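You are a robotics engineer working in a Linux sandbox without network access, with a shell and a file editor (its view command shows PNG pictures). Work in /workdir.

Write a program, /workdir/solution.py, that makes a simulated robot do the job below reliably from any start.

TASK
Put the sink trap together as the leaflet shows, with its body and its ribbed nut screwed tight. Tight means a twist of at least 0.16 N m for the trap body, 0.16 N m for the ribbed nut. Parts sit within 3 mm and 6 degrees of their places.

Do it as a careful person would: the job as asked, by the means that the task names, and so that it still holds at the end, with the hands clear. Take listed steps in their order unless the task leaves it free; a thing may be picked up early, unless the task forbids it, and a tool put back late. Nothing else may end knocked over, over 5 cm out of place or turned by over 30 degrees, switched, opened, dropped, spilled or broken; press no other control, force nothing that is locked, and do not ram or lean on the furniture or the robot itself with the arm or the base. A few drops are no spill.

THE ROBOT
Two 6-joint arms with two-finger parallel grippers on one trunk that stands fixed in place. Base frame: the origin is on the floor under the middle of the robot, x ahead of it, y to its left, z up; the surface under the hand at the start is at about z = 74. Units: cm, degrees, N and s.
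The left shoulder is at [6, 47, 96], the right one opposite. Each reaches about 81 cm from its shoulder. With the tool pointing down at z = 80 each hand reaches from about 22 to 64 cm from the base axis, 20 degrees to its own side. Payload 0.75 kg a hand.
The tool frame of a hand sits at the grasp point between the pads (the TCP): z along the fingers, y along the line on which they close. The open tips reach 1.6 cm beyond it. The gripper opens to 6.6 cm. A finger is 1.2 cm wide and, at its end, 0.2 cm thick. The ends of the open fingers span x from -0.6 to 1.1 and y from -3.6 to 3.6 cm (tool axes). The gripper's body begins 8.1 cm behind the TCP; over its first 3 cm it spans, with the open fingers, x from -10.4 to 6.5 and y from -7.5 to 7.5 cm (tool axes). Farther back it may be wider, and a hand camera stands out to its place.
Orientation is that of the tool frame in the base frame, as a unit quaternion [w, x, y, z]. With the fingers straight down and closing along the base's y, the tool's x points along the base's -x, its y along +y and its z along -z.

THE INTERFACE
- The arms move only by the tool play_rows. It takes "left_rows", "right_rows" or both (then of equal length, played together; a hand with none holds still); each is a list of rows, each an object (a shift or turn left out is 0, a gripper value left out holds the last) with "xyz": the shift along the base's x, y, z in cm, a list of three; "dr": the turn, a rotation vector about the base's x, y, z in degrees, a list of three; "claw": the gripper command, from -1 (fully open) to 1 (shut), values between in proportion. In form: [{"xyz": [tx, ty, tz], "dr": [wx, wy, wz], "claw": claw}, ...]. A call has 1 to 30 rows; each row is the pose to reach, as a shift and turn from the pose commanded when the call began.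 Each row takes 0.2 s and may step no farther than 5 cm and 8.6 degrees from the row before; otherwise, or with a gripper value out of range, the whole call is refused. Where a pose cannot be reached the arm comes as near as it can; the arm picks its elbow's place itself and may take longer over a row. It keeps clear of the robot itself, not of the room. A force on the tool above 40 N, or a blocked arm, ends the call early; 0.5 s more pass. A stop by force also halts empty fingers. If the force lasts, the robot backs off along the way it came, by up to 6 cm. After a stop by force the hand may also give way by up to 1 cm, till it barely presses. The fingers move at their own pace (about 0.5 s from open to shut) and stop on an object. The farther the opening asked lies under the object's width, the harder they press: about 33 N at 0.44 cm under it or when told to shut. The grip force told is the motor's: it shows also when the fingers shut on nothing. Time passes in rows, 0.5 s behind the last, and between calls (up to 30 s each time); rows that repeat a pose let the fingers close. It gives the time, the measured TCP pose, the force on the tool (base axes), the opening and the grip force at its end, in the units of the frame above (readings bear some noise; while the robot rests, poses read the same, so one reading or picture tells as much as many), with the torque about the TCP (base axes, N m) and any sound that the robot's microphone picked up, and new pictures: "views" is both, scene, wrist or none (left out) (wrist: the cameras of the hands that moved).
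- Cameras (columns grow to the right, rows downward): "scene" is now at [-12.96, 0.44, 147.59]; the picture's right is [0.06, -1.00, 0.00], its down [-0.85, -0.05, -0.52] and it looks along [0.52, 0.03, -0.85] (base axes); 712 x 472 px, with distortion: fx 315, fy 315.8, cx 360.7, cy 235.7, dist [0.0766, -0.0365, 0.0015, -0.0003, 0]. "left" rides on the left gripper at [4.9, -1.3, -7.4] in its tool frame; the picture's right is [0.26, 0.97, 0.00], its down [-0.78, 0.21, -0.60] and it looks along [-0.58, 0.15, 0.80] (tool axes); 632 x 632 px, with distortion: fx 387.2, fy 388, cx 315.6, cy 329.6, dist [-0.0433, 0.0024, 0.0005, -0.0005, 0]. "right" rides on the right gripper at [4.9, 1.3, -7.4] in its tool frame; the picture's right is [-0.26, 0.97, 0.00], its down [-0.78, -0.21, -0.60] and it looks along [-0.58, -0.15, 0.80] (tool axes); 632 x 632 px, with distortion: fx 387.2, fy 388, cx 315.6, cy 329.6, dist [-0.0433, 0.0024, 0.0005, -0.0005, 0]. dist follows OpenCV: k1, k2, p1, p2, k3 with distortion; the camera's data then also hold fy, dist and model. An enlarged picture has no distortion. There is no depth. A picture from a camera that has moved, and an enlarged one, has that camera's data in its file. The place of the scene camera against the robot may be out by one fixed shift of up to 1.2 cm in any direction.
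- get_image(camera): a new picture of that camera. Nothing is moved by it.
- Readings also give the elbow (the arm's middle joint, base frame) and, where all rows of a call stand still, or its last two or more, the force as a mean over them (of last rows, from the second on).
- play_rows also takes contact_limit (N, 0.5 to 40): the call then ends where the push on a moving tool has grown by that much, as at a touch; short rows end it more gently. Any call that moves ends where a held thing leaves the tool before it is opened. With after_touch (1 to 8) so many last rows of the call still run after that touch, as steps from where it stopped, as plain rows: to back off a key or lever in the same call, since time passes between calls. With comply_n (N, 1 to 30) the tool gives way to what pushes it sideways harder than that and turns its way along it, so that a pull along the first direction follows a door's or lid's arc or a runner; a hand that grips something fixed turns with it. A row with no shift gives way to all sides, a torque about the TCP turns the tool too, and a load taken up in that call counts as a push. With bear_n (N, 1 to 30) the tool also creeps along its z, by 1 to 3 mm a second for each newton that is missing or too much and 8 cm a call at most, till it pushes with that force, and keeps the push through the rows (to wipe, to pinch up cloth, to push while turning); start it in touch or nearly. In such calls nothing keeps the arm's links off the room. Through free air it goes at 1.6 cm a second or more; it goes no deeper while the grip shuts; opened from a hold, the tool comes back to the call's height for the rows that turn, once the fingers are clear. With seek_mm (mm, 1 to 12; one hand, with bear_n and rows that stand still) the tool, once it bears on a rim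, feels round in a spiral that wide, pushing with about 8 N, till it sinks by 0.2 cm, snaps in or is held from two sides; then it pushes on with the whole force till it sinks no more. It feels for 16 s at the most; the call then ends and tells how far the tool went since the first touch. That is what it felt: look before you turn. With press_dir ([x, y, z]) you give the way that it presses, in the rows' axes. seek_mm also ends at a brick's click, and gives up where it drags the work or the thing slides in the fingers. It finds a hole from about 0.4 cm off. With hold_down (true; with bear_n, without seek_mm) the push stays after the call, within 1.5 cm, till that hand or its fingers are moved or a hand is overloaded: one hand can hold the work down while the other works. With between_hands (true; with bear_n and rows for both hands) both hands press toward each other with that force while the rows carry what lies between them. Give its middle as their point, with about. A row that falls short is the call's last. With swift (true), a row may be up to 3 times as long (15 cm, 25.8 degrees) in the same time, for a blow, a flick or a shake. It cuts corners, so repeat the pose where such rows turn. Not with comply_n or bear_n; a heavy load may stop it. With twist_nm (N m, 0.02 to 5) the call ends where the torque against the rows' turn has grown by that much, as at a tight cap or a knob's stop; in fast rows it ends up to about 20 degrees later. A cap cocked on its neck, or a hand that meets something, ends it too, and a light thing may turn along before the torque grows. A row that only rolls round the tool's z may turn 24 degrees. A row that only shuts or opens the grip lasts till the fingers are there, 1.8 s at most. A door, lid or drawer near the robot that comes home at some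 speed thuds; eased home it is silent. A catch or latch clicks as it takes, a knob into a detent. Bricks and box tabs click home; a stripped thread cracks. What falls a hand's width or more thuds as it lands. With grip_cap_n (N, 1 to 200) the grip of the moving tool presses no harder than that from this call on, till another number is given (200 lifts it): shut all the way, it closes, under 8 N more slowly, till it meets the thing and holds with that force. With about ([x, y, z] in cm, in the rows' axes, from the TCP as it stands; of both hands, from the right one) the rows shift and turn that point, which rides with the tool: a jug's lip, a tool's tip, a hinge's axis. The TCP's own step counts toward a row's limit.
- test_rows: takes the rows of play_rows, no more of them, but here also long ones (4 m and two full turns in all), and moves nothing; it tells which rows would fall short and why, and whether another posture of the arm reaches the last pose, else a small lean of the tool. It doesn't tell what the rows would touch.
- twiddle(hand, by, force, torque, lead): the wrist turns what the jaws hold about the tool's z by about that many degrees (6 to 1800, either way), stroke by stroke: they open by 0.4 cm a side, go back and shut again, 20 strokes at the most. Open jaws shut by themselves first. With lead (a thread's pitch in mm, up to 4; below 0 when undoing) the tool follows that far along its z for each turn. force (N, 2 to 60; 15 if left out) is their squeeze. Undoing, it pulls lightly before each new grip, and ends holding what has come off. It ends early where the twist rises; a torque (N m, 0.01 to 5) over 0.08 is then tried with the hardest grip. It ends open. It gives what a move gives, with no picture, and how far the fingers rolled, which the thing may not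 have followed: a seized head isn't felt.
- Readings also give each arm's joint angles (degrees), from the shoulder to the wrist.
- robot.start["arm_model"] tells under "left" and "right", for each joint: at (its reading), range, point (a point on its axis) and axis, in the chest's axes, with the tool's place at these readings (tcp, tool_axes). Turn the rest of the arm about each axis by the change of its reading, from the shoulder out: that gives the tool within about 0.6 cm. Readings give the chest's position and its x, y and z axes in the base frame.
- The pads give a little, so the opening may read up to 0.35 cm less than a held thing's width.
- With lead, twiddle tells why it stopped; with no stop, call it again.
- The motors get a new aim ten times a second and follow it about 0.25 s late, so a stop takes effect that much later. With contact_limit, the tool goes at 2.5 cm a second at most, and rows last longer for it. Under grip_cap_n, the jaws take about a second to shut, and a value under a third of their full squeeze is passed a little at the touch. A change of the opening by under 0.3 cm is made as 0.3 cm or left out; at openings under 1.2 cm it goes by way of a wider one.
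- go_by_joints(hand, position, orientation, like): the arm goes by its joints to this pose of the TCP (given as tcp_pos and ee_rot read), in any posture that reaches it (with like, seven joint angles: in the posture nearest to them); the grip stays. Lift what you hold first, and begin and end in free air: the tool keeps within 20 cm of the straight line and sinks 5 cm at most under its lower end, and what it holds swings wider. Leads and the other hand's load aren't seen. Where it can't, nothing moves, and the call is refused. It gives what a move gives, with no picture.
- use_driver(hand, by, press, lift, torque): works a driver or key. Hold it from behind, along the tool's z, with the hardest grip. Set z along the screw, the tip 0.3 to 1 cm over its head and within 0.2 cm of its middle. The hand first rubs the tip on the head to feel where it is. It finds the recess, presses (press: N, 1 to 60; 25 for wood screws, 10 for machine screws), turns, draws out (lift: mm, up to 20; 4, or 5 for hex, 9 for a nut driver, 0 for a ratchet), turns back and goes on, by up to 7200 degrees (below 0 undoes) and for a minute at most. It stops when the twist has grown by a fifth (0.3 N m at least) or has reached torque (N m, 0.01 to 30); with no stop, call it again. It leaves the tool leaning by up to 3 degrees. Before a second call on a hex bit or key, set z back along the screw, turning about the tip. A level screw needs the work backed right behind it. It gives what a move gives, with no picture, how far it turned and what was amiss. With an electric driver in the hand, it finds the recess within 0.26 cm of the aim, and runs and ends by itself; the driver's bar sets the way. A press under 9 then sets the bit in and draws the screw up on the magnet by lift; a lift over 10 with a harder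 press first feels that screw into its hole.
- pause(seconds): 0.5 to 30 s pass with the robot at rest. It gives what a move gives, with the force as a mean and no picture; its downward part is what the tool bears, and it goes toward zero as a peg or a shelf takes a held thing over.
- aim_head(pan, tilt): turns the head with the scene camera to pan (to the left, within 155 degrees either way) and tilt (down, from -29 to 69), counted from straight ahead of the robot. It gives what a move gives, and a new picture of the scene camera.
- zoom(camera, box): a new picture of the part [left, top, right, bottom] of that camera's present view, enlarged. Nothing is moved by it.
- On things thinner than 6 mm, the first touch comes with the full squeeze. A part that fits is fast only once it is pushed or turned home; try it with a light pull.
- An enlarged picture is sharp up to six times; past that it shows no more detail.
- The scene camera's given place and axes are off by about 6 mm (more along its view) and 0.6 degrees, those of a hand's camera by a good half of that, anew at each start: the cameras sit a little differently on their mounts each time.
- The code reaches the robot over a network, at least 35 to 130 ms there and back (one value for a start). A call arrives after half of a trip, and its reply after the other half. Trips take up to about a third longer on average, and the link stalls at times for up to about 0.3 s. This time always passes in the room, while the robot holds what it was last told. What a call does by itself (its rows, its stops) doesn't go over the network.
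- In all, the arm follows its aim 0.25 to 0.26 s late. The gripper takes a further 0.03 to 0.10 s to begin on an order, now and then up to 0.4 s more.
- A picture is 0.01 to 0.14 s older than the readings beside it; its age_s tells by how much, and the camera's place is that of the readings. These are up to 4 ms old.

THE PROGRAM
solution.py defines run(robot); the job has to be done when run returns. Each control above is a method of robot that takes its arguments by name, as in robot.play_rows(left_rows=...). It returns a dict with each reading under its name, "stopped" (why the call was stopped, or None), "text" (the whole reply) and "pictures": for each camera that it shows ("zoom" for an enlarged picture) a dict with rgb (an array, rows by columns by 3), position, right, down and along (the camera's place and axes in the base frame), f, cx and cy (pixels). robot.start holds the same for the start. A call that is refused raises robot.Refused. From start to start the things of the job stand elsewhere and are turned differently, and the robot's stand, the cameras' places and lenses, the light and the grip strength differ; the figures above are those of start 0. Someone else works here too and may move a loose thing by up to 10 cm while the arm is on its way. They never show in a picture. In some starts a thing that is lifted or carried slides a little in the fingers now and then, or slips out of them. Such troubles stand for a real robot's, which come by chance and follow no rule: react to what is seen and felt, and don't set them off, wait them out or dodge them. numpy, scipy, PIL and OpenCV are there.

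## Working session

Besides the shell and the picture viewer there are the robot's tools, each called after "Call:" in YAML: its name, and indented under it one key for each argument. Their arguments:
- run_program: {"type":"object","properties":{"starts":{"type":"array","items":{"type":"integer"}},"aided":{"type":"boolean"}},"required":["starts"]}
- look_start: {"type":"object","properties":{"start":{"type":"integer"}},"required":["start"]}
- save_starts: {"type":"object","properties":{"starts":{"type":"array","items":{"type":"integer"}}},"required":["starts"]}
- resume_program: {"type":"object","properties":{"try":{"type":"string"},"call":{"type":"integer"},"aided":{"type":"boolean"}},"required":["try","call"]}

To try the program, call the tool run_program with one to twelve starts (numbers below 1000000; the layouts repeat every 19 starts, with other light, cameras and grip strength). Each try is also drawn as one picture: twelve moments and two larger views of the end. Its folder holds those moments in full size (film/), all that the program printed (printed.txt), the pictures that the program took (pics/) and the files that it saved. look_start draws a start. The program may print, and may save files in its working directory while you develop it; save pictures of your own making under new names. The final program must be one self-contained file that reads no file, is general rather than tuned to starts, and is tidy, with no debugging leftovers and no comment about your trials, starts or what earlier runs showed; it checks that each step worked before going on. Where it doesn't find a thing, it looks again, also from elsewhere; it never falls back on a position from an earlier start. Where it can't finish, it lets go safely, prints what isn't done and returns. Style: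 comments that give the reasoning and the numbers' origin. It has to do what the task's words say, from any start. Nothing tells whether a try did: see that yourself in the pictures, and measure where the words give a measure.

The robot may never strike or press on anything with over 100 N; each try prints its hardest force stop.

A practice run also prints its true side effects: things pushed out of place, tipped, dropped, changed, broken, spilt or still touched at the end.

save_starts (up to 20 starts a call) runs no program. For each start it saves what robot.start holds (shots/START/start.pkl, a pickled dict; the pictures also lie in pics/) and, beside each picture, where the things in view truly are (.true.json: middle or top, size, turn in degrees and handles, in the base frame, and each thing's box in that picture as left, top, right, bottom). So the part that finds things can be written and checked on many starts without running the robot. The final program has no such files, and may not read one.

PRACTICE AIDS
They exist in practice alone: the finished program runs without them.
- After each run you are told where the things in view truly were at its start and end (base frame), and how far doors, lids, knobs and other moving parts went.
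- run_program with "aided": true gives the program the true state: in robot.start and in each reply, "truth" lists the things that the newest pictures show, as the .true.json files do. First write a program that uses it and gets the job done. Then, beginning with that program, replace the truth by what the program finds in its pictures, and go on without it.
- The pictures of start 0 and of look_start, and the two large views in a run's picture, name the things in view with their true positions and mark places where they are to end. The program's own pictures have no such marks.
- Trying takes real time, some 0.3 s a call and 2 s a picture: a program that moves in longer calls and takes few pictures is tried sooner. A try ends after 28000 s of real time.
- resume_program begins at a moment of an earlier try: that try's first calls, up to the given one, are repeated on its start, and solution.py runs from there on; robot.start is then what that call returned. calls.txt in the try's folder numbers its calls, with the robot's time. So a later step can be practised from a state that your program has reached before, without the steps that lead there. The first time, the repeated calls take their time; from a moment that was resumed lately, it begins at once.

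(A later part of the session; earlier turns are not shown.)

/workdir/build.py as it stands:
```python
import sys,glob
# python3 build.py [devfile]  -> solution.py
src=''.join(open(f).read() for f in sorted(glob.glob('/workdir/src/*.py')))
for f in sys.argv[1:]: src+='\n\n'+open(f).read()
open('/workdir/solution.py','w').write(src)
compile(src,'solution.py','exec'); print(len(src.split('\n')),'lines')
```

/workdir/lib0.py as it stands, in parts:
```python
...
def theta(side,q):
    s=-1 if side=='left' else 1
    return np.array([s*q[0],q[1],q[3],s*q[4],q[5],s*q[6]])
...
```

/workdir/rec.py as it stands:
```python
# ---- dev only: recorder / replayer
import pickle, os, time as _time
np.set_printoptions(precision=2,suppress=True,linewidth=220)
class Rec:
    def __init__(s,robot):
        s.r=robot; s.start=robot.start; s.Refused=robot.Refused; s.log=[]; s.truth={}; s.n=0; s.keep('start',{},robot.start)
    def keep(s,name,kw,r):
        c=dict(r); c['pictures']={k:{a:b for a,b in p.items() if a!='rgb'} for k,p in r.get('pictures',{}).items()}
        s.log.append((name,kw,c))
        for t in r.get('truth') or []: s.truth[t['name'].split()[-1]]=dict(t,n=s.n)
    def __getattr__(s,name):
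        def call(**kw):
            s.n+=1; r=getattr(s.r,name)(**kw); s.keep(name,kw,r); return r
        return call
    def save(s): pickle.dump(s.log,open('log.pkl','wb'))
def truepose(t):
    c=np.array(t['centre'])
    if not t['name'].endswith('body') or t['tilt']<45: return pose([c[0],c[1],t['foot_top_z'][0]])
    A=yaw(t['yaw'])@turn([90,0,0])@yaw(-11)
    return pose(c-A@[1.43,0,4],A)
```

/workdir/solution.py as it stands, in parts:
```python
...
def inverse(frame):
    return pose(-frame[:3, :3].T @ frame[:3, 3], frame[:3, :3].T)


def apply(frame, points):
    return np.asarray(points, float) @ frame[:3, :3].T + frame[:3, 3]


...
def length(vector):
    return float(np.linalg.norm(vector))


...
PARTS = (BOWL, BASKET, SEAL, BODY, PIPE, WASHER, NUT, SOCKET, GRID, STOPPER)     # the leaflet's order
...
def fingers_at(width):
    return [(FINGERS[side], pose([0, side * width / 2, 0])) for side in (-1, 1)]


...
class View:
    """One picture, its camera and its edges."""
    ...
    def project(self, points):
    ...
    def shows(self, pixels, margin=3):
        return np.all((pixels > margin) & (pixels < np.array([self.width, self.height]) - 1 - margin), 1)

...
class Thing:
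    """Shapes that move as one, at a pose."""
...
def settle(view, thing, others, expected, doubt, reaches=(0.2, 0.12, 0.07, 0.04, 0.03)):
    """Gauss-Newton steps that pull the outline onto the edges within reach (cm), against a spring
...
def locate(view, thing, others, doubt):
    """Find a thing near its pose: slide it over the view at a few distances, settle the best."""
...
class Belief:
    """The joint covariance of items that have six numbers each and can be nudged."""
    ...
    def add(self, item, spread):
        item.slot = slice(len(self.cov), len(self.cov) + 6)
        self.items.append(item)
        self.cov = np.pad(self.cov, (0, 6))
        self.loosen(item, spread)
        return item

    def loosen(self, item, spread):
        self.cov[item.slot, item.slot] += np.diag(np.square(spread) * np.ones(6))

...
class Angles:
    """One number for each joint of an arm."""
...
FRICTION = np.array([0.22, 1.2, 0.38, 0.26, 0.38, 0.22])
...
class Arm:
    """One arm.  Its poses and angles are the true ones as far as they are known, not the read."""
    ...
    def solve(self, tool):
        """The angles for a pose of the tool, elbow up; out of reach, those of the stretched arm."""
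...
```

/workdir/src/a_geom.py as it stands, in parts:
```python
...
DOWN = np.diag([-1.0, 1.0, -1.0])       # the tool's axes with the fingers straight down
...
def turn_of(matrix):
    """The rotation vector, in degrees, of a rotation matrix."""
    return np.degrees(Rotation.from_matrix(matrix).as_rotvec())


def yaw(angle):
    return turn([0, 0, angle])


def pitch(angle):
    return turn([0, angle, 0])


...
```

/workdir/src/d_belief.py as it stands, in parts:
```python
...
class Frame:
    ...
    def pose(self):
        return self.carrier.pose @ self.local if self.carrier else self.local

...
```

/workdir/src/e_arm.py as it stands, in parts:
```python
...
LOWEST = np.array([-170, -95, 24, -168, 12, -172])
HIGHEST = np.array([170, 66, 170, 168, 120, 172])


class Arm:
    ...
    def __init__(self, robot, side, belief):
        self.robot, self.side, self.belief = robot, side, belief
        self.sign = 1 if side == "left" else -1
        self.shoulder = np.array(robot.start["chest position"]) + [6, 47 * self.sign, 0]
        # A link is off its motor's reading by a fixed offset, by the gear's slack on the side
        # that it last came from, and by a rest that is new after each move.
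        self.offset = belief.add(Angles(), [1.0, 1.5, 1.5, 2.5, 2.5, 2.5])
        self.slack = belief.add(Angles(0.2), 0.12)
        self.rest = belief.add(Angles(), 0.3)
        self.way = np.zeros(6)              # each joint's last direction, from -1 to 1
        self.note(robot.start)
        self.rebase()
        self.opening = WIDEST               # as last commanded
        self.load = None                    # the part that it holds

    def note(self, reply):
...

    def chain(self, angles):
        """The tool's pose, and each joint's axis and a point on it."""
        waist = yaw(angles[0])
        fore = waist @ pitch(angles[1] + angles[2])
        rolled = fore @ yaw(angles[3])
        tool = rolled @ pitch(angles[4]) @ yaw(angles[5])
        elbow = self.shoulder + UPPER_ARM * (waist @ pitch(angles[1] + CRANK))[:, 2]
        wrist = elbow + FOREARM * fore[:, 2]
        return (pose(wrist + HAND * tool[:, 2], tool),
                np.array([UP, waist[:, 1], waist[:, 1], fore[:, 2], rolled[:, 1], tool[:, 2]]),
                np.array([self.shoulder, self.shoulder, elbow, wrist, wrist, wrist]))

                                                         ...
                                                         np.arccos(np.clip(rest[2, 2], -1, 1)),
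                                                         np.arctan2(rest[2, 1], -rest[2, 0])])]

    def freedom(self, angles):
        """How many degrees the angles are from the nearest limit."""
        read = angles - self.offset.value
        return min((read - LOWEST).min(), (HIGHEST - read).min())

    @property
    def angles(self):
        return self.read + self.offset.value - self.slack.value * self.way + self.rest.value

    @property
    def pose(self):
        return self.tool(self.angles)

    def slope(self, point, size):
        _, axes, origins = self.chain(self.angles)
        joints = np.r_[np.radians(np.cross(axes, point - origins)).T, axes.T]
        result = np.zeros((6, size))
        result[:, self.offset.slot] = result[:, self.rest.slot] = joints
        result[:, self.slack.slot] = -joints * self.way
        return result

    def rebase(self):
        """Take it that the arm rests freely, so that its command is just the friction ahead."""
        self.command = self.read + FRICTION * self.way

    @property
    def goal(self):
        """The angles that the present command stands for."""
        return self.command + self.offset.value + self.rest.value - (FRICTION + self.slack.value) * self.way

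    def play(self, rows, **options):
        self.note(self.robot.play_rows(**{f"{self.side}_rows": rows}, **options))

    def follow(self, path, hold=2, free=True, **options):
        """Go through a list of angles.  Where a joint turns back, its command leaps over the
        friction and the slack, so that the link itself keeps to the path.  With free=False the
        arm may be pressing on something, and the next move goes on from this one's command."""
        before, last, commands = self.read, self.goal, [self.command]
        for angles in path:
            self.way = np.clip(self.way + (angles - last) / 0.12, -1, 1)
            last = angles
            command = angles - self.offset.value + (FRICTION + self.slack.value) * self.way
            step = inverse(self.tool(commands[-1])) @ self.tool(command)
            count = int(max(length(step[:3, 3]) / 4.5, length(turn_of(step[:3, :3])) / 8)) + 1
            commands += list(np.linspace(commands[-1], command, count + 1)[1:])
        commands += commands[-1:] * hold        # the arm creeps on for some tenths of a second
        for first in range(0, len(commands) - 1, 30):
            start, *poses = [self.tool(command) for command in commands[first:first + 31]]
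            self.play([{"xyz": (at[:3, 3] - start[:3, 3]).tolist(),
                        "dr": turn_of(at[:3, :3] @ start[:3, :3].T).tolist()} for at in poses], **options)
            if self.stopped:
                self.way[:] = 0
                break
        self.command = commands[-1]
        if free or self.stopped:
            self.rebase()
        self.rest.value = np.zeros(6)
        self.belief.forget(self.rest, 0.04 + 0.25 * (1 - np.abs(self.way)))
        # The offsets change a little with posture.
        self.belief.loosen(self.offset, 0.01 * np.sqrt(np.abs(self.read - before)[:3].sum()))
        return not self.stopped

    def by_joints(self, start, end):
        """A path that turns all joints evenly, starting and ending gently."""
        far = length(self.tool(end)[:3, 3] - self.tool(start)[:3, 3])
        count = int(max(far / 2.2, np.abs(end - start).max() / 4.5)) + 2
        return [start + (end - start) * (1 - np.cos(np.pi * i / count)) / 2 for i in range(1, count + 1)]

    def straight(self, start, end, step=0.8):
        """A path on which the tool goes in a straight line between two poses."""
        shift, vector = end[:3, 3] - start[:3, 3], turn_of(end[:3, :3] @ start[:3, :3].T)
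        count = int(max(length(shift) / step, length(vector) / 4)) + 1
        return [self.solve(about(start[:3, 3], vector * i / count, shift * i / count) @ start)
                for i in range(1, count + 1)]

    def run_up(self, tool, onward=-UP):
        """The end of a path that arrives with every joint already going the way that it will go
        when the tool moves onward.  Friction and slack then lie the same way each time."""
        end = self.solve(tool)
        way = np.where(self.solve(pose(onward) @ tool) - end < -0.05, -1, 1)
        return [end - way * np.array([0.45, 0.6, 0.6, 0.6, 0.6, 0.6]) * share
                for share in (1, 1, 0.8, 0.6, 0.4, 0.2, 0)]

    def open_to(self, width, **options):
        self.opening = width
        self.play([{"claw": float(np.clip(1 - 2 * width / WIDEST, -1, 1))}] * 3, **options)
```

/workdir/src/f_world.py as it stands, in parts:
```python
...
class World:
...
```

```bash
cd /workdir && python3 - <<'EOF'
import pickle,lib0,numpy as np
np.set_printoptions(precision=2,suppress=True,linewidth=220)
L=pickle.load(open('runs/011_start21/log.pkl','rb'))
for n,kw,r in L[68:86]:
    p=np.array(r['left_tcp_pos']); q=np.array(r['left_ee_rot']); R=lib0.q2R(q)
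    th=lib0.theta('left',r['left_joint angles']); p2,R2=lib0.fk('left',th)
    print(p,list(q),th,lib0.ik('left',p,R)-th,p-p2)
print(L[70][2]['text'])
EOF
```

```text
Traceback (most recent call last):
  File "<stdin>", line 3, in <module>
FileNotFoundError: [Errno 2] No such file or directory: 'runs/011_start21/log.pkl'
```

```bash
cd /workdir && python3 - <<'EOF'
import pickle,lib0,numpy as np
np.set_printoptions(precision=2,suppress=True,linewidth=220)
L=pickle.load(open('runs/010_start19/log.pkl','rb'))
for n,kw,r in L[8:30]:
    if 'left_tcp_pos' not in r: 
        p=list(r['pictures'].values())[0]; A=np.array([p['right'],p['down'],p['along']]).T
        if 'left' in r['pictures']: print('  mount',(np.array(p['position'])-pp)@R, lib0.vr(R.T@A), list(r))
        continue
    pp=p=np.array(r['left_tcp_pos']); q=np.array(r['left_ee_rot']); R=lib0.q2R(q)
    th=lib0.theta('left',r['left_joint angles']); p2,R2=lib0.fk('left',th)
    print(p,q.tolist(),th,lib0.ik('left',p,R)-th,p-p2,lib0.vr(R@R2.T))
print(L[10][2]['text'])
EOF
```

```text
[35.99 22.45 90.94] [0.117, 0.295, 0.948, -0.035] [-40.    4.1 116.3   2.   45.8  -6.6] [-0.07 -0.03  0.05  0.07 -0.15 -0.17] [-0.   -0.04  0.01] [-0.07 -0.12  0.05]
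[36.2  22.05 91.74] [0.122, 0.298, 0.946, -0.039] [-40.2   3.6 115.2   1.7  46.6  -6.2] [-0.01  0.06  0.07  0.05 -0.17 -0.08] [ 0.02 -0.01 -0.06] [-0.02 -0.05  0.04]
  mount [ 4.98 -1.4  -7.46] [-30.99 -23.91  72.53] ['stopped', 'text', 'taken', 'truth', 'pictures']
[39.79  7.94 89.69] [0.232, 0.402, 0.878, -0.115] [-48.7  19.9 100.6  -2.2  29.6   2.1] [ 0.   -0.02 -0.01 -0.1  -0.05  0.1 ] [ 0.   -0.03  0.04] [-0.09 -0.03 -0.03]
[39.9   7.91 90.2 ] [0.234, 0.407, 0.876, -0.11] [-48.8  19.6  99.9  -1.3  30.6   2. ] [-0.02 -0.04  0.05  0.04 -0.07 -0.07] [-0.01 -0.01  0.01] [-0.04 -0.04  0.02]
  mount [ 4.93 -1.41 -7.41] [-30.99 -23.95  72.46] ['stopped', 'text', 'taken', 'truth', 'pictures']
[41.95 25.16 87.4 ] [0.005, -0.263, 0.965, 0.012] [-31.9  20.5  98.6   1.5  61.5 -63.1] [-0.02  0.02  0.11  0.04 -0.1  -0.06] [-0.03  0.01 -0.06] [0.05 0.   0.01]
[41.96 25.13 86.95] [0.0, -0.26, 0.965, 0.0] [-31.3  20.7  99.5  -0.1  59.9 -61.5] [-0.01 -0.08  0.02  0.1  -0.04  0.03] [0.03 0.01 0.05] [ 0.02 -0.13 -0.09]
  mount [ 5.01 -1.26 -7.39] [-31.19 -23.88  72.48] ['stopped', 'text', 'taken', 'truth', 'pictures']
[34.35 -0.1  97.64] [0.215, 0.445, 0.86, -0.125] [-59.2  20.6  82.5   1.   48.1  -4.9] [-0.06  0.03  0.06  0.12 -0.08 -0.17] [-0.02 -0.01 -0.05] [ 0.02 -0.02  0.07]
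[33.92  0.03 98.11] [0.226, 0.442, 0.859, -0.123] [-60.1  19.3  84.    2.9  47.   -7. ] [ 0.05 -0.    0.03 -0.   -0.05 -0.01] [ 0.05  0.02 -0.01] [-0.02 -0.01  0.06]
  mount [ 4.91 -1.46 -7.41] [-31.03 -23.9   72.46] ['stopped', 'text', 'taken', 'truth', 'pictures']
[45.56 18.28 88.14] [0.26, -0.001, 0.965, 0.009] [-44.6  21.  102.2  34.4  40.2 -68.1] [ 0.04  0.09 -0.04 -0.01  0.09  0.02] [ 0.02  0.05 -0.06] [0.11 0.07 0.07]
[46.1  18.03 88.24] [0.26, -0.005, 0.966, -0.005] [-43.8  21.3 101.5  32.9  39.  -67. ] [ 0.01  0.02  0.03  0.09 -0.05 -0.05] [ 0.01  0.02 -0.02] [ 0.02 -0.03 -0.01]
  mount [ 4.99 -1.34 -7.47] [-31.11 -23.93  72.54] ['stopped', 'text', 'taken', 'truth', 'pictures']
[37.32 11.08 89.  ] [-0.008, 0.855, 0.517, -0.025] [-47.8  29.5  80.4  -2.8  71.6  70.8] [-0.01 -0.01  0.07  0.02 -0.09 -0.01] [-0.    0.   -0.03] [-0.01 -0.03  0.  ]
[37.96 12.05 88.04] [-0.015, 0.861, 0.507, -0.016] [-46.9  30.   81.5  -1.5  70.5  72.7] [-0.06  0.03 -0.01 -0.    0.06 -0.12] [-0.05 -0.02 -0.02] [0.06 0.06 0.06]
[37.91 11.91 88.13] [0.002, 0.865, 0.502, -0.003] [-47.5  28.6  83.6  -0.4  67.6  72.3] [-0.06  0.06  0.02 -0.02 -0.03  0.05] [-0.04 -0.03 -0.06] [ 0.03  0.04 -0.09]
  mount [ 4.77 -1.41 -7.42] [-31.05 -24.07  72.4 ] ['stopped', 'text', 'taken', 'truth', 'pictures']
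[ 29.91  35.93 106.48] [0.003, -0.007, 1.0, 0.018] [-26.4 -17.7 107.6   2.   90.7 -27.1] [ 0.04  0.01  0.02 -0.    0.   -0.04] [ 0.    0.02 -0.01] [0.01 0.02 0.09]
[ 29.84  35.97 106.45] [0.002, -0.007, 1.0, 0.018] [-26.3 -17.8 107.7   2.   90.8 -27.1] [-0.01  0.02  0.05 -0.05 -0.05  0.  ] [-0.01 -0.02 -0.04] [-0.04  0.04 -0.01]
time_s: 14.8
left_tcp_pos: [36.2, 22.05, 91.74]
left_ee_rot: [0.122, 0.298, 0.946, -0.039]
left_force: [0.9, -1.5, 4.1]
left_mean force: [0.52, -0.95, 3.61]
left_torque: [0.07, 0.17, 0.03]
left_gripper_width: 6.6
left_grasp_force: 0.2
left_joint angles: [40.2, 3.6, 0.0, 115.2, -1.7, 46.6, 6.2]
left_elbow: [12.0, 41.92, 125.59]
right_tcp_pos: [29.54, -36.16, 105.28]
right_ee_rot: [0.002, 0.0, 1.0, -0.004]
right_force: [5.2, 1.1, 1.1]
right_mean force: [5.64, 1.66, 0.72]
right_torque: [0.13, -0.13, 0.02]
right_gripper_width: 6.6
right_grasp_force: 0.0
right_joint angles: [25.1, -18.9, 0.0, 110.9, -0.5, 88.0, 25.1]
right_elbow: [2.32, -48.71, 126.31]
left joints allow a turn about the tool's z of: [180.0, -170.0]
chest position: [0.01, -0.01, 96.0]
chest axes: [[1.0, 0.0, 0.0], [0.0, 1.0, 0.0], [0.0, 0.0, 1.0]]
head pan, tilt: [0.0, 50.1]
```

```bash
cd /workdir && cat > p2.py <<'EOF'
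def run(robot):
    robot=Rec(robot); W=World(robot); a=W.arms[0]; f=open('out.txt','w')
    base=pose([36,3,92],yaw(-55)@pitch(-10)@DOWN)
    ru=a.run_up(base); a.follow(a.by_joints(a.goal,ru[0])+ru); a.follow(a.run_up(base)); q0=a.read; p0=a.read_pose
    def show(t): print(t,a.read-q0,a.read_pose[:3,3]-p0[:3,3],turn_of(a.read_pose[:3,:3]@p0[:3,:3].T),file=f)
    for k in range(3): a.note(robot.pause(seconds=.5)); show('pause')
    for k in range(5): a.play([{}]); show('zero1')
    for k in range(3): a.play([{}]*6); show('zero6')
    for k in range(2): a.note(robot.pause(seconds=.5)); show('pause')
    for k in range(6): a.play([{'xyz':[0,0,-.02]}]); show('tiny')
    for k in range(2): a.note(robot.pause(seconds=.5)); show('pause')
    for k in range(6):
        a.play([{'xyz':[0,0,-.1]}]); show('z-.1'); a.note(robot.pause(seconds=.5)); show('  pause')
    robot.save()
EOF
python3 build.py rec.py p2.py
```

```text
870 lines
```

Call:
run_program:
  starts: [21]
  aided: true

```text
start 21: the program ran to its end; ended at 41 s after 36 calls; force stops 0; side effects: none; picture: runs/012_start21/film.png
truly, at the start (base frame, cm): dirt basket middle [39.8, 22.8, 78.2], turned 151.0 degrees; trap seal middle [34.5, 6.5, 75.8], turned -90.0 degrees; inlet pipe middle [56.2, -3.0, 79.0], turned -78.0 degrees; pipe washer middle [34.5, -23.5, 75.9], turned -90.0 degrees; waste socket middle [42.4, -47.5, 76.8], turned -65.0 degrees; waste grid middle [55.4, -38.7, 75.7], turned 102.0 degrees; waste stopper middle [35.2, -14.9, 76.4], turned -168.0 degrees; trap body middle [56.4, 21.6, 77.4], turned -147.0 degrees; ribbed nut middle [43.8, -38.8, 75.9], turned 164.0 degrees; trap bowl middle [47.0, -8.5, 77.6], turned -90.0 degrees; prep board middle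 [43.0, -8.5, 74.8], turned -90.0 degrees; leaflet middle [70.8, -16.8, 87.3], turned -91.0 degrees
truly, at the end (base frame, cm): dirt basket middle [39.8, 22.8, 78.2], turned 151.0 degrees; trap seal middle [34.5, 6.5, 75.8], turned -90.0 degrees; inlet pipe middle [56.2, -3.0, 79.0], turned -78.0 degrees; pipe washer middle [34.5, -23.5, 75.9], turned -90.0 degrees; waste socket middle [42.4, -47.5, 76.8], turned -65.0 degrees; waste grid middle [55.4, -38.7, 75.7], turned 102.0 degrees; waste stopper middle [35.2, -14.9, 76.4], turned -168.0 degrees; trap body middle [56.4, 21.6, 77.4], turned -147.0 degrees; ribbed nut middle [43.8, -38.8, 75.9], turned 164.0 degrees; trap bowl middle [47.0, -8.5, 77.6], turned -90.0 degrees; prep board middle [43.0, -8.5, 74.8], turned -90.0 degrees; leaflet middle [70.8, -16.8, 87.3], turned -91.0 degrees
```

```bash
cd /workdir && cat runs/012*/out.txt
```

```text
pause [ 0.02 -0.01  0.07 -0.   -0.06  0.02] [ 0.01  0.02 -0.03] [0. 0. 0.]
pause [ 0.02 -0.02  0.13  0.   -0.1  -0.04] [ 0.    0.03 -0.05] [0.   0.01 0.05]
pause [ 0.03 -0.04  0.22 -0.   -0.17 -0.02] [ 0.    0.05 -0.08] [0.   0.01 0.05]
zero1 [ 0.04 -0.04  0.27 -0.   -0.22 -0.02] [ 0.    0.06 -0.1 ] [0.   0.01 0.05]
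zero1 [ 0.04 -0.05  0.33 -0.   -0.28 -0.01] [ 0.    0.07 -0.13] [0.   0.01 0.05]
zero1 [ 0.08  0.02  0.25 -0.07 -0.17  0.11] [ 0.01  0.08 -0.15] [ 0.05  0.1  -0.  ]
zero1 [ 0.09  0.01  0.29 -0.07 -0.2   0.11] [ 0.01  0.09 -0.16] [ 0.05  0.1  -0.  ]
zero1 [ 0.1   0.    0.34 -0.08 -0.24  0.12] [ 0.01  0.1  -0.18] [ 0.05  0.1  -0.  ]
zero6 [ 0.11 -0.05  0.47 -0.08 -0.32  0.13] [ 0.    0.13 -0.2 ] [ 0.05  0.1  -0.  ]
zero6 [ 0.11  0.06  0.34 -0.02 -0.14  0.06] [ 0.01  0.15 -0.24] [0.21 0.16 0.05]
zero6 [ 0.11  0.12  0.37 -0.02 -0.23  0.06] [ 0.02  0.14 -0.31] [0.21 0.16 0.05]
pause [ 0.13  0.13  0.4  -0.03 -0.26  0.08] [ 0.03  0.15 -0.33] [0.21 0.16 0.05]
pause [ 0.13  0.12  0.45 -0.03 -0.31  0.09] [ 0.03  0.16 -0.35] [0.21 0.16 0.05]
tiny [ 0.13  0.13  0.46 -0.03 -0.32  0.09] [ 0.03  0.16 -0.36] [0.21 0.16 0.05]
tiny [ 0.15  0.13  0.48 -0.03 -0.34  0.1 ] [ 0.04  0.17 -0.37] [0.21 0.16 0.05]
tiny [ 0.15  0.13  0.48 -0.03 -0.34  0.1 ] [ 0.04  0.17 -0.37] [0.21 0.16 0.05]
tiny [ 0.15  0.13  0.49 -0.03 -0.36  0.1 ] [ 0.04  0.17 -0.38] [0.21 0.16 0.05]
tiny [ 0.15  0.17  0.45 -0.03 -0.35  0.11] [ 0.05  0.16 -0.39] [0.21 0.16 0.05]
tiny [ 0.16  0.19  0.44 -0.03 -0.36  0.12] [ 0.06  0.16 -0.4 ] [0.21 0.16 0.05]
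pause [ 0.17  0.18  0.49 -0.03 -0.41  0.12] [ 0.06  0.17 -0.42] [0.21 0.16 0.05]
pause [ 0.16  0.22  0.44 -0.03 -0.4   0.11] [ 0.06  0.15 -0.43] [0.21 0.16 0.05]
z-.1 [ 0.15  0.3   0.33 -0.03 -0.36  0.11] [ 0.08  0.12 -0.44] [0.21 0.16 0.05]
  pause [ 0.16  0.29  0.38 -0.03 -0.4   0.12] [ 0.08  0.13 -0.46] [0.21 0.16 0.05]
z-.1 [ 0.2   0.28  0.43 -0.09 -0.61  0.23] [ 0.12  0.1  -0.47] [ 0.05  0.1  -0.  ]
  pause [ 0.21  0.29  0.5  -0.1  -0.69  0.23] [ 0.12  0.11 -0.51] [ 0.05  0.1  -0.  ]
z-.1 [ 0.18  0.28  0.6  -0.09 -0.78  0.2 ] [ 0.09  0.11 -0.55] [ 0.05  0.1  -0.  ]
  pause [ 0.19  0.29  0.59 -0.09 -0.78  0.21] [ 0.1   0.11 -0.56] [ 0.05  0.1  -0.  ]
z-.1 [ 0.18  0.45  0.46 -0.09 -0.81  0.21] [ 0.13  0.06 -0.63] [ 0.05  0.1  -0.  ]
  pause [ 0.19  0.45  0.52 -0.09 -0.87  0.22] [ 0.13  0.07 -0.66] [ 0.05  0.1  -0.  ]
z-.1 [ 0.19  0.37  0.92 -0.03 -1.29  0.19] [ 0.12  0.11 -0.79] [0. 0. 0.]
  pause [ 0.19  0.38  0.99 -0.03 -1.37  0.2 ] [ 0.12  0.12 -0.83] [0. 0. 0.]
z-.1 [ 0.19  0.38  1.   -0.03 -1.38  0.2 ] [ 0.12  0.12 -0.84] [0. 0. 0.]
  pause [ 0.18  0.49  0.86  0.02 -1.2   0.16] [ 0.12  0.13 -0.87] [0.15 0.05 0.  ]
```

```bash
cd /workdir && cat > p2.py <<'EOF'
def run(robot):
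    robot=Rec(robot); W=World(robot); a=W.arms[0]; D=[]
    base=pose([34,0,96],yaw(-55)@pitch(-25)@DOWN); end=a.solve(base); S=np.array([1,1,1,1,-1,1.])
    a.slack.value[:]=0
    def shot(tag):
        r=robot.get_image(camera='left'); D.append((tag,a.way.copy(),r['pictures']['left']))
    def centre():
        st=a.tool(a.command); en=a.tool(a.command-FRICTION*a.way); a.command=a.command-FRICTION*a.way
        a.play([{"xyz": (en[:3, 3] - st[:3, 3]).tolist(),"dr": turn_of(en[:3, :3] @ st[:3, :3].T).tolist()}])
    ru=a.run_up(base); a.follow(a.by_joints(a.goal,ru[0])+ru)
    for j in (-1,0,1,2,3,4,5,-1):
        way=S.copy()
        if j>=0: way[j]*=-1
        a.follow([end-way*1.5*s for s in (1,1,1,.8,.6,.4,.2,0)]); shot(('arr',j))
        if j in (-1,0):
            centre(); shot(('centred',j)); robot.pause(seconds=5); shot(('later',j)); a.command=a.command+FRICTION*a.way
            st=a.tool(a.command-FRICTION*a.way); en=a.tool(a.command)
            a.play([{"xyz": (en[:3, 3] - st[:3, 3]).tolist(),"dr": turn_of(en[:3, :3] @ st[:3, :3].T).tolist()}])
    pickle.dump((D,robot.truth,a.camera.given),open('data.pkl','wb'))
EOF
python3 build.py rec.py p2.py
cat > t7.py <<'EOF'
import sys
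exec(open('/workdir/solution.py').read())
np.set_printoptions(precision=3)
SH={s.name:s for s in PARTS}
for f in sys.argv[1:]:
    D,T,given=pickle.load(open(f+'/data.pkl','rb')); print(f)
    class R: start=pickle.load(open('shots/0/start.pkl','rb'))
    a=Arm(R,'left',Belief()); C0=None; corr=np.eye(4)
    for tag,way,pic in D:
        v=View(pic); v.pose=corr@v.read
        if C0 is None:
            names=[n for n in SH if n in T and n!='body' and v.shows(v.project(np.array(T[n]['centre'])),20)[0]]; print(names)
            P0=truepose(T[names[0]]); mem=[(SH[n],inverse(P0)@truepose(T[n])) for n in names]
        tool=v.pose@inverse(given); oth=[Thing(fingers_at(7.0),tool),Thing(fingers_at(6.0),tool)]
        th=Thing(mem,P0); db=np.diag(np.square([1.5]*3+[5]*3))
        if C0 is None: locate(v,th,oth,db)
        for _ in range(2): settle(v,th,oth,P0,db,(.5,.4,.3,.2,.12,.07,.05,.04))
        C=P0@inverse(th.pose)@v.pose; corr=C@inverse(v.read)
        G=C@inverse(given); F=v.read@inverse(given); e=a.solve(G)-a.solve(F)
        far=apply(corr,apply(v.read,[0,0,28]))-apply(v.read,[0,0,28])
        if C0 is None: C0=(e,G[:3,3]-F[:3,3],F[:3,3],far)
        print(tag,'%.2f'%th.match,'dq',(e-C0[0]).round(2),'tcp err',(G[:3,3]-F[:3,3]-C0[1])@yaw(-55),'far',(far-C0[3])@yaw(-55),'read',((F[:3,3]-C0[2])@yaw(-55)).round(2))
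EOF
```

```text
875 lines
```

Call:
run_program:
  starts: [38,57]
  aided: true

```text
start 38: the program ran to its end; ended at 51 s after 33 calls; force stops 0; side effects: none; picture: runs/013_start38/film.png
truly, at the start (base frame, cm): dirt basket middle [37.0, 23.5, 78.2], turned -109.0 degrees; trap seal middle [29.5, 11.5, 75.8], turned -90.0 degrees; inlet pipe middle [50.6, 2.9, 79.0], turned 33.0 degrees; pipe washer middle [29.5, -18.5, 75.9], turned -90.0 degrees; waste socket middle [49.8, -4.6, 76.8], turned 70.0 degrees; waste grid middle [39.1, -20.7, 75.7], turned 122.0 degrees; waste stopper middle [40.8, -41.9, 76.4], turned 60.0 degrees; trap body middle [37.2, 7.7, 77.4], turned -85.0 degrees; ribbed nut middle [48.6, -31.0, 75.9], turned 177.0 degrees; trap bowl middle [42.0, -3.5, 77.6], turned -90.0 degrees; prep board middle [38.0, -3.5, 74.8], turned -90.0 degrees; leaflet middle [67.8, 5.3, 87.3], turned -92.0 degrees
truly, at the end (base frame, cm): dirt basket middle [37.0, 23.5, 78.2], turned -109.0 degrees; trap seal middle [29.5, 11.5, 75.8], turned -90.0 degrees; inlet pipe middle [50.6, 2.9, 79.0], turned 33.0 degrees; pipe washer middle [29.5, -18.5, 75.9], turned -90.0 degrees; waste socket middle [49.8, -4.6, 76.8], turned 70.0 degrees; waste grid middle [39.1, -20.7, 75.7], turned 122.0 degrees; waste stopper middle [40.8, -41.9, 76.4], turned 60.0 degrees; trap body middle [37.2, 7.7, 77.4], turned -85.0 degrees; ribbed nut middle [48.6, -31.0, 75.9], turned 177.0 degrees; trap bowl middle [42.0, -3.5, 77.6], turned -90.0 degrees; prep board middle [38.0, -3.5, 74.8], turned -90.0 degrees; leaflet middle [67.8, 5.3, 87.3], turned -92.0 degrees

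start 57: the program ran to its end; ended at 50 s after 33 calls; force stops 0; side effects: none; picture: runs/013_start57/film.png
truly, at the start (base frame, cm): dirt basket middle [37.0, 23.5, 78.2], turned -110.0 degrees; trap seal middle [29.5, 11.5, 75.8], turned -90.0 degrees; inlet pipe middle [50.6, 2.9, 79.0], turned 33.0 degrees; pipe washer middle [29.5, -18.5, 75.9], turned -90.0 degrees; waste socket middle [49.8, -4.6, 76.8], turned 69.0 degrees; waste grid middle [39.1, -20.7, 75.7], turned 122.0 degrees; waste stopper middle [40.8, -41.9, 76.4], turned 60.0 degrees; trap body middle [37.2, 7.7, 77.4], turned -85.0 degrees; ribbed nut middle [48.6, -31.0, 75.9], turned 177.0 degrees; trap bowl middle [42.0, -3.5, 77.6], turned -90.0 degrees; prep board middle [38.0, -3.5, 74.8], turned -90.0 degrees; leaflet middle [67.9, 5.2, 87.3], turned -92.0 degrees
truly, at the end (base frame, cm): dirt basket middle [37.0, 23.5, 78.2], turned -110.0 degrees; trap seal middle [29.5, 11.5, 75.8], turned -90.0 degrees; inlet pipe middle [50.6, 2.9, 79.0], turned 33.0 degrees; pipe washer middle [29.5, -18.5, 75.9], turned -90.0 degrees; waste socket middle [49.8, -4.6, 76.8], turned 69.0 degrees; waste grid middle [39.1, -20.7, 75.7], turned 122.0 degrees; waste stopper middle [40.8, -41.9, 76.4], turned 60.0 degrees; trap body middle [37.2, 7.7, 77.4], turned -85.0 degrees; ribbed nut middle [48.6, -31.0, 75.9], turned 177.0 degrees; trap bowl middle [42.0, -3.5, 77.6], turned -90.0 degrees; prep board middle [38.0, -3.5, 74.8], turned -90.0 degrees; leaflet middle [67.9, 5.2, 87.3], turned -92.0 degrees
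```

```bash
cd /workdir && python3 t7.py runs/013*
```

```text
runs/013_start38
['bowl', 'pipe', 'washer', 'nut', 'socket', 'grid', 'stopper']
('arr', -1) 0.68 dq [0. 0. 0. 0. 0. 0.] tcp err [0. 0. 0.] far [0. 0. 0.] read [0. 0. 0.]
('centred', -1) 0.68 dq [-0.03  0.01  0.01  0.04 -0.03 -0.06] tcp err [ 0.006 -0.022 -0.005] far [ 0.009 -0.018  0.002] read [-0.05  0.01 -0.03]
('later', -1) 0.67 dq [-0.04  0.    0.03  0.06 -0.04 -0.08] tcp err [-0.002 -0.023 -0.015] far [-0.    -0.016 -0.01 ] read [-0.03 -0.03  0.08]
('arr', 0) 0.67 dq [-0.01 -0.02  0.06  0.02 -0.08 -0.04] tcp err [-0.006 -0.006 -0.008] far [-0.    -0.003  0.004] read [-0.07 -0.25 -0.01]
('centred', 0) 0.67 dq [-0.02 -0.02  0.07  0.03 -0.08 -0.04] tcp err [-0.008 -0.006 -0.015] far [-0.004 -0.003 -0.005] read [-0.11 -0.2  -0.06]
('later', 0) 0.67 dq [-0.03  0.01 -0.01  0.05 -0.03 -0.05] tcp err [ 0.011 -0.01  -0.002] far [ 0.017 -0.005  0.01 ] read [-0.14 -0.22 -0.04]
('arr', 1) 0.67 dq [-0.02  0.01  0.01  0.02 -0.03 -0.04] tcp err [ 0.004 -0.012 -0.014] far [ 0.008 -0.01  -0.009] read [0.04 0.13 0.31]
('arr', 2) 0.67 dq [ 0.01 -0.02  0.08 -0.   -0.09  0.01] tcp err [-0.006  0.01  -0.019] far [-0.002  0.009 -0.011] read [ 0.01  0.04 -0.16]
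('arr', 3) 0.67 dq [-0.04 -0.    0.04  0.07 -0.09 -0.08] tcp err [ 0.003 -0.024 -0.019] far [ 0.009 -0.018 -0.004] read [-0.05 -0.15  0.01]
('arr', 4) 0.67 dq [ 0.01 -0.02 -0.01 -0.03 -0.02  0.02] tcp err [0.011 0.007 0.033] far [0.018 0.005 0.046] read [-0.1  -0.02 -0.1 ]
('arr', 5) 0.66 dq [-0.01 -0.02  0.05  0.03 -0.06 -0.04] tcp err [-0.004 -0.001 -0.007] far [0.002 0.004 0.004] read [0.03 0.14 0.04]
('arr', -1) 0.67 dq [-0.01 -0.02  0.05  0.05 -0.07 -0.03] tcp err [-0.001 -0.    -0.003] far [0.004 0.003 0.011] read [ 0.08 -0.26  0.01]
('centred', -1) 0.67 dq [-0.02  0.    0.01  0.05 -0.03 -0.03] tcp err [ 0.004 -0.003 -0.004] far [0.006 0.001 0.002] read [ 0.07 -0.27  0.  ]
('later', -1) 0.67 dq [-0.   -0.01  0.05  0.02 -0.07 -0.02] tcp err [-0.     0.006 -0.011] far [ 0.004  0.009 -0.001] read [ 0.06 -0.34  0.08]
runs/013_start57
['bowl', 'pipe', 'washer', 'nut', 'socket', 'grid', 'stopper']
('arr', -1) 0.63 dq [0. 0. 0. 0. 0. 0.] tcp err [0. 0. 0.] far [0. 0. 0.] read [0. 0. 0.]
('centred', -1) 0.63 dq [-0.   -0.02  0.01  0.   -0.05  0.01] tcp err [ 0.007 -0.006  0.011] far [ 0.015 -0.012  0.023] read [-0.05  0.   -0.03]
('later', -1) 0.63 dq [ 0.01 -0.01  0.   -0.02 -0.03  0.02] tcp err [ 0.01  -0.     0.007] far [ 0.015 -0.005  0.015] read [ 0.   -0.05  0.13]
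('arr', 0) 0.63 dq [-0.05 -0.03  0.    0.04 -0.01 -0.07] tcp err [-0.002 -0.034  0.024] far [ 0.003 -0.031  0.032] read [-0.04 -0.03 -0.05]
('centred', 0) 0.63 dq [-0.01 -0.02  0.05 -0.   -0.07 -0.03] tcp err [-0.004 -0.016 -0.002] far [ 0.003 -0.016  0.006] read [-0.06 -0.07  0.04]
('later', 0) 0.63 dq [ 0.    0.02 -0.01 -0.01 -0.05 -0.  ] tcp err [ 0.022 -0.006 -0.006] far [ 0.029 -0.008  0.003] read [-0.03 -0.04  0.18]
('arr', 1) 0.64 dq [ 0.01 -0.03  0.06 -0.02 -0.05  0.02] tcp err [-0.002  0.005  0.002] far [0.006 0.003 0.01 ] read [0.1  0.25 0.63]
('arr', 2) 0.64 dq [-0.01  0.03 -0.03 -0.01 -0.01 -0.02] tcp err [ 0.011 -0.018 -0.009] far [ 0.011 -0.019 -0.008] read [-0.12  0.17 -0.27]
('arr', 3) 0.63 dq [-0.02 -0.02  0.03 -0.01 -0.03 -0.02] tcp err [-0.005 -0.022  0.008] far [-0.001 -0.023  0.015] read [-0.12 -0.    0.01]
('arr', 4) 0.63 dq [-0.01 -0.06  0.11  0.03 -0.1  -0.05] tcp err [-0.019 -0.004 -0.001] far [-0.012 -0.     0.011] read [-0.21  0.23  0.04]
('arr', 5) 0.63 dq [ 0.   -0.01  0.02 -0.02 -0.04  0.02] tcp err [ 0.005 -0.003  0.007] far [ 0.012 -0.007  0.016] read [0.09 0.18 0.1 ]
('arr', -1) 0.63 dq [-0.03  0.    0.02  0.02 -0.04 -0.02] tcp err [ 0.001 -0.018 -0.006] far [ 0.006 -0.019  0.   ] read [-0.07  0.09 -0.04]
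('centred', -1) 0.63 dq [-0.01  0.02 -0.03 -0.01  0.01 -0.  ] tcp err [ 0.007 -0.012  0.002] far [ 0.008 -0.014  0.001] read [-0.11  0.08 -0.06]
('later', -1) 0.64 dq [-0.03  0.03 -0.01  0.02 -0.02 -0.06] tcp err [ 0.008 -0.024 -0.015] far [ 0.008 -0.019 -0.016] read [-0.1   0.05  0.05]
```

```bash
cd /workdir
python3 - <<'EOF'
s=open('src/e_arm.py').read()
a=s.index('        # A link is off its motor'); b=s.index('    def chain(self')
s=s[:a]+'''        self.offset = belief.add(Angles(), [1.0, 1.5, 1.5, 2.5, 2.5, 2.5])      # true less read
        self.note(robot.start)
        self.command = self.read.copy()
        # How far the command has to lead each joint to move it backward, and forward.
        self.leads = np.array([-FRICTION, FRICTION])
        self.load = None                    # the part that it holds

    def note(self, reply):
        def reading(name):
            return reply[f"{self.side}_{name}"]
        w, x, y, z = reading("ee_rot")
        axes = Rotation.from_quat([x, y, z, w]).as_matrix()
        # The angles and the quaternion are rounded to 0.1 degree and the place to 0.1 mm;
        # together they give the angles several times finer.
        told = np.array(reading("joint angles"))[[0, 1, 3, 4, 5, 6]] * np.where(MIRRORED, -self.sign, 1)
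        tool, weights = self.tool(told), np.array([[8.0]] * 3 + [[1.0]] * 3)
        miss = np.r_[reading("tcp_pos") - tool[:3, 3], turn_of(axes @ tool[:3, :3].T)]
        slope = self.jacobian(told, tool[:3, 3]) * weights
        self.read = told + np.linalg.solve(slope.T @ slope + np.eye(6), slope.T @ (miss * weights[:, 0]))
        self.read_pose = self.tool(self.read)
        self.force = np.array(reply.get(f"{self.side}_mean force", reading("force")), float)
        self.torque = np.array(reading("torque"), float)
        self.width = reading("gripper_width")
        self.stopped = reply.get("stopped")

'''+s[b:]
s=s.replace('''HIGHEST = np.array([170, 66, 170, 168, 120, 172])
''','''HIGHEST = np.array([170, 66, 170, 168, 120, 172])
MIRRORED = np.array([1, 0, 0, 1, 0, 1])     # the left arm reads these joints the other way round
''')
a=s.index('    @property\n    def angles'); b=s.index('    def by_joints')
s=s[:a]+'''    @property
    def angles(self):
        return self.read + self.offset.value

    @property
    def pose(self):
        return self.tool(self.angles)

    def jacobian(self, angles, point):
        _, axes, origins = self.chain(angles)
        return np.r_[np.radians(np.cross(axes, point - origins)).T, axes.T]

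    def slope(self, point, size):
        result = np.zeros((6, size))
        result[:, self.offset.slot] = self.jacobian(self.angles, point)
        return result

    def play(self, rows, **options):
        self.note(self.robot.play_rows(**{f"{self.side}_rows": rows}, **options))

    def send(self, commands, **options):
        """Command a list of angles, in rows that the robot takes.  False if it stopped early."""
        before, chain = self.read, [self.command]
        for command in commands:
            step = inverse(self.tool(chain[-1])) @ self.tool(command)
            count = int(max(length(step[:3, 3]) / 4.5, length(turn_of(step[:3, :3])) / 8)) + 1
            chain += list(np.linspace(chain[-1], command, count + 1)[1:])
        self.command = chain[-1]
        for first in range(0, len(chain) - 1, 30):
            start, *poses = [self.tool(command) for command in chain[first:first + 31]]
            self.play([{"xyz": (at[:3, 3] - start[:3, 3]).tolist(),
                        "dr": turn_of(at[:3, :3] @ start[:3, :3].T).tolist()} for at in poses], **options)
            if self.stopped:        # the robot then commands the pose that it has got to
                self.command, self.leads = self.read.copy(), np.array([-FRICTION, FRICTION])
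                break
        # The offsets change a little with posture.
        self.belief.loosen(self.offset, 0.01 * np.sqrt(np.abs(self.read - before)[:3].sum()))
        return not self.stopped

    def follow(self, path, learn=True, **options):
        """Go through a list of angles.  The command leads each moving joint by its friction, so
        that the joint itself keeps to the path, and ends amid the friction, or it would creep on.
        What a free joint ends off its goal corrects that lead for the next move."""
        start, middle, half = self.read, self.leads.mean(0), (self.leads[1] - self.leads[0]) / 2
        goals = np.array(path) - self.offset.value
        ways = np.clip(np.diff(np.r_[[start], goals], axis=0) / 0.03, -1, 1)
        if len(goals) > 1:
            ways[-1] = np.clip((goals[-1] - goals[max(len(goals) - 4, 0)]) / 0.03, -1, 1)
        commands = list(goals + middle + half * ways)
        if not self.send(commands + commands[-1:] * 2 + [goals[-1] + middle], **options):
            return False
        if learn:
            miss, far = goals[-1] - self.read, np.abs(goals[-1] - start) > 3
            for side, way in enumerate((-1, 1)):
                self.leads[side] += miss * ((ways[-1] == way) | far)
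            # Keep the two leads a plausible width apart by moving the one that wasn't tried.
            width = self.leads[1] - self.leads[0]
            excess = width - np.clip(width, FRICTION, 3 * FRICTION)
            self.leads += excess * np.array([ways[-1] >= 0, -1.0 * (ways[-1] < 0)])
        return True

    def correction(self, tool, point):
        """The angles that bring a point of the tool frame to where a pose of the tool has it.
        The three big joints move in coarse steps, so what is left within their friction is
        made up by the wrist, at the cost of some tenths of a degree."""
        change = self.solve(tool) - self.angles
        change[:3] *= np.abs(change[:3]) > FINE * FRICTION[:3]
        here = apply(self.pose, point)
        slope = self.jacobian(self.angles, here)
        miss = np.r_[apply(tool, point) - here, turn_of(tool[:3, :3] @ self.pose[:3, :3].T)] - slope @ change
        weights = np.array([30.0, 30.0, 3.0, 1.0, 1.0, 1.0])
        change[3:] += np.linalg.lstsq(slope[:, 3:] * weights[:, None], miss * weights, rcond=None)[0]
        return self.angles + change

    def home_in(self, tool, point=(0, 0, 0), within=0.05, tries=8):
        """Correct until that point is within so many cm sideways, and four times that in height."""
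        for self.tries in range(tries):
            miss = apply(tool, point) - apply(self.pose, point)
            if length(miss * [1, 1, 0.25]) < within and length(turn_of(tool[:3, :3] @ self.pose[:3, :3].T)) < 1:
                return True
            if not self.follow([self.correction(tool, point)]):
                break
        return False

'''+s[b:]
a=s.index('    def run_up'); b=s.index('    def open_to')
s=s[:a]+s[b:]
s=s.replace('        self.opening = width\n','')
open('src/e_arm.py','w').write(s)
EOF
cat > p2.py <<'EOF'
FINE=.5
def run(robot):
    global FINE
    robot=Rec(robot); W=World(robot); a=W.arms[0]; rng=np.random.default_rng(0); f=open('out.txt','w')
    pt=np.array([1.5,0,2.6])
    for base in (pose([36,3,92],yaw(-55)@pitch(-30)@DOWN),pose([35,6,86],yaw(-55)@DOWN)):
      a.follow(a.by_joints(a.angles,a.solve(base))); print('arrive',a.pose[:3,3]-base[:3,3],file=f)
      for FINE in (.5,0):
        for k in range(6):
            tool=pose(rng.uniform(-.25,.25,3))@base; out=[]
            for i in range(6):
                a.follow([a.correction(tool,pt)]); e=apply(a.pose,pt)-apply(tool,pt); out.append('%3.0f/%3.0f'%(100*length(e[:2]),100*e[2]))
                if length(e*[1,1,.25])<.02: break
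            print(FINE,*out,'rot %.2f'%length(turn_of(tool[:3,:3]@a.pose[:3,:3].T)),file=f)
            if k>=3:
                out=[]
                for i in range(1,6):
                    t=pose([0,0,-.15*i])@tool; a.follow([a.correction(t,pt)]); e=apply(a.pose,pt)-apply(t,pt); out.append('%3.0f/%3.0f'%(100*length(e[:2]),100*e[2]))
                print('    desc',*out,a.force,file=f)
                a.follow(a.straight(a.pose,base)); print('    up',a.pose[:3,3]-base[:3,3],file=f)
        print(a.leads,file=f)
    robot.save()
EOF
python3 build.py rec.py p2.py
```

```text
900 lines
```

Call:
run_program:
  starts: [21]
  aided: true

```text
start 21: the program ran to its end; ended at 296 s after 212 calls; force stops 0; side effects: none; picture: runs/014_start21/film.png
truly, at the start (base frame, cm): dirt basket middle [39.8, 22.8, 78.2], turned 151.0 degrees; trap seal middle [34.5, 6.5, 75.8], turned -90.0 degrees; inlet pipe middle [56.2, -3.0, 79.0], turned -78.0 degrees; pipe washer middle [34.5, -23.5, 75.9], turned -90.0 degrees; waste socket middle [42.4, -47.5, 76.8], turned -65.0 degrees; waste grid middle [55.4, -38.7, 75.7], turned 102.0 degrees; waste stopper middle [35.2, -14.9, 76.4], turned -168.0 degrees; trap body middle [56.4, 21.6, 77.4], turned -147.0 degrees; ribbed nut middle [43.8, -38.8, 75.9], turned 164.0 degrees; trap bowl middle [47.0, -8.5, 77.6], turned -90.0 degrees; prep board middle [43.0, -8.5, 74.8], turned -90.0 degrees; leaflet middle [70.8, -16.8, 87.3], turned -91.0 degrees
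truly, at the end (base frame, cm): dirt basket middle [39.8, 22.8, 78.2], turned 151.0 degrees; trap seal middle [34.5, 6.5, 75.8], turned -90.0 degrees; inlet pipe middle [56.2, -3.0, 79.0], turned -78.0 degrees; pipe washer middle [34.5, -23.5, 75.9], turned -90.0 degrees; waste socket middle [42.4, -47.5, 76.8], turned -65.0 degrees; waste grid middle [55.4, -38.7, 75.7], turned 102.0 degrees; waste stopper middle [35.2, -14.9, 76.4], turned -168.0 degrees; trap body middle [56.4, 21.6, 77.4], turned -147.0 degrees; ribbed nut middle [43.8, -38.8, 75.9], turned 164.0 degrees; prep board middle [43.0, -8.5, 74.8], turned -90.0 degrees; trap bowl middle [47.0, -8.5, 77.6], turned -90.0 degrees; leaflet middle [70.8, -16.8, 87.3], turned -91.0 degrees
```

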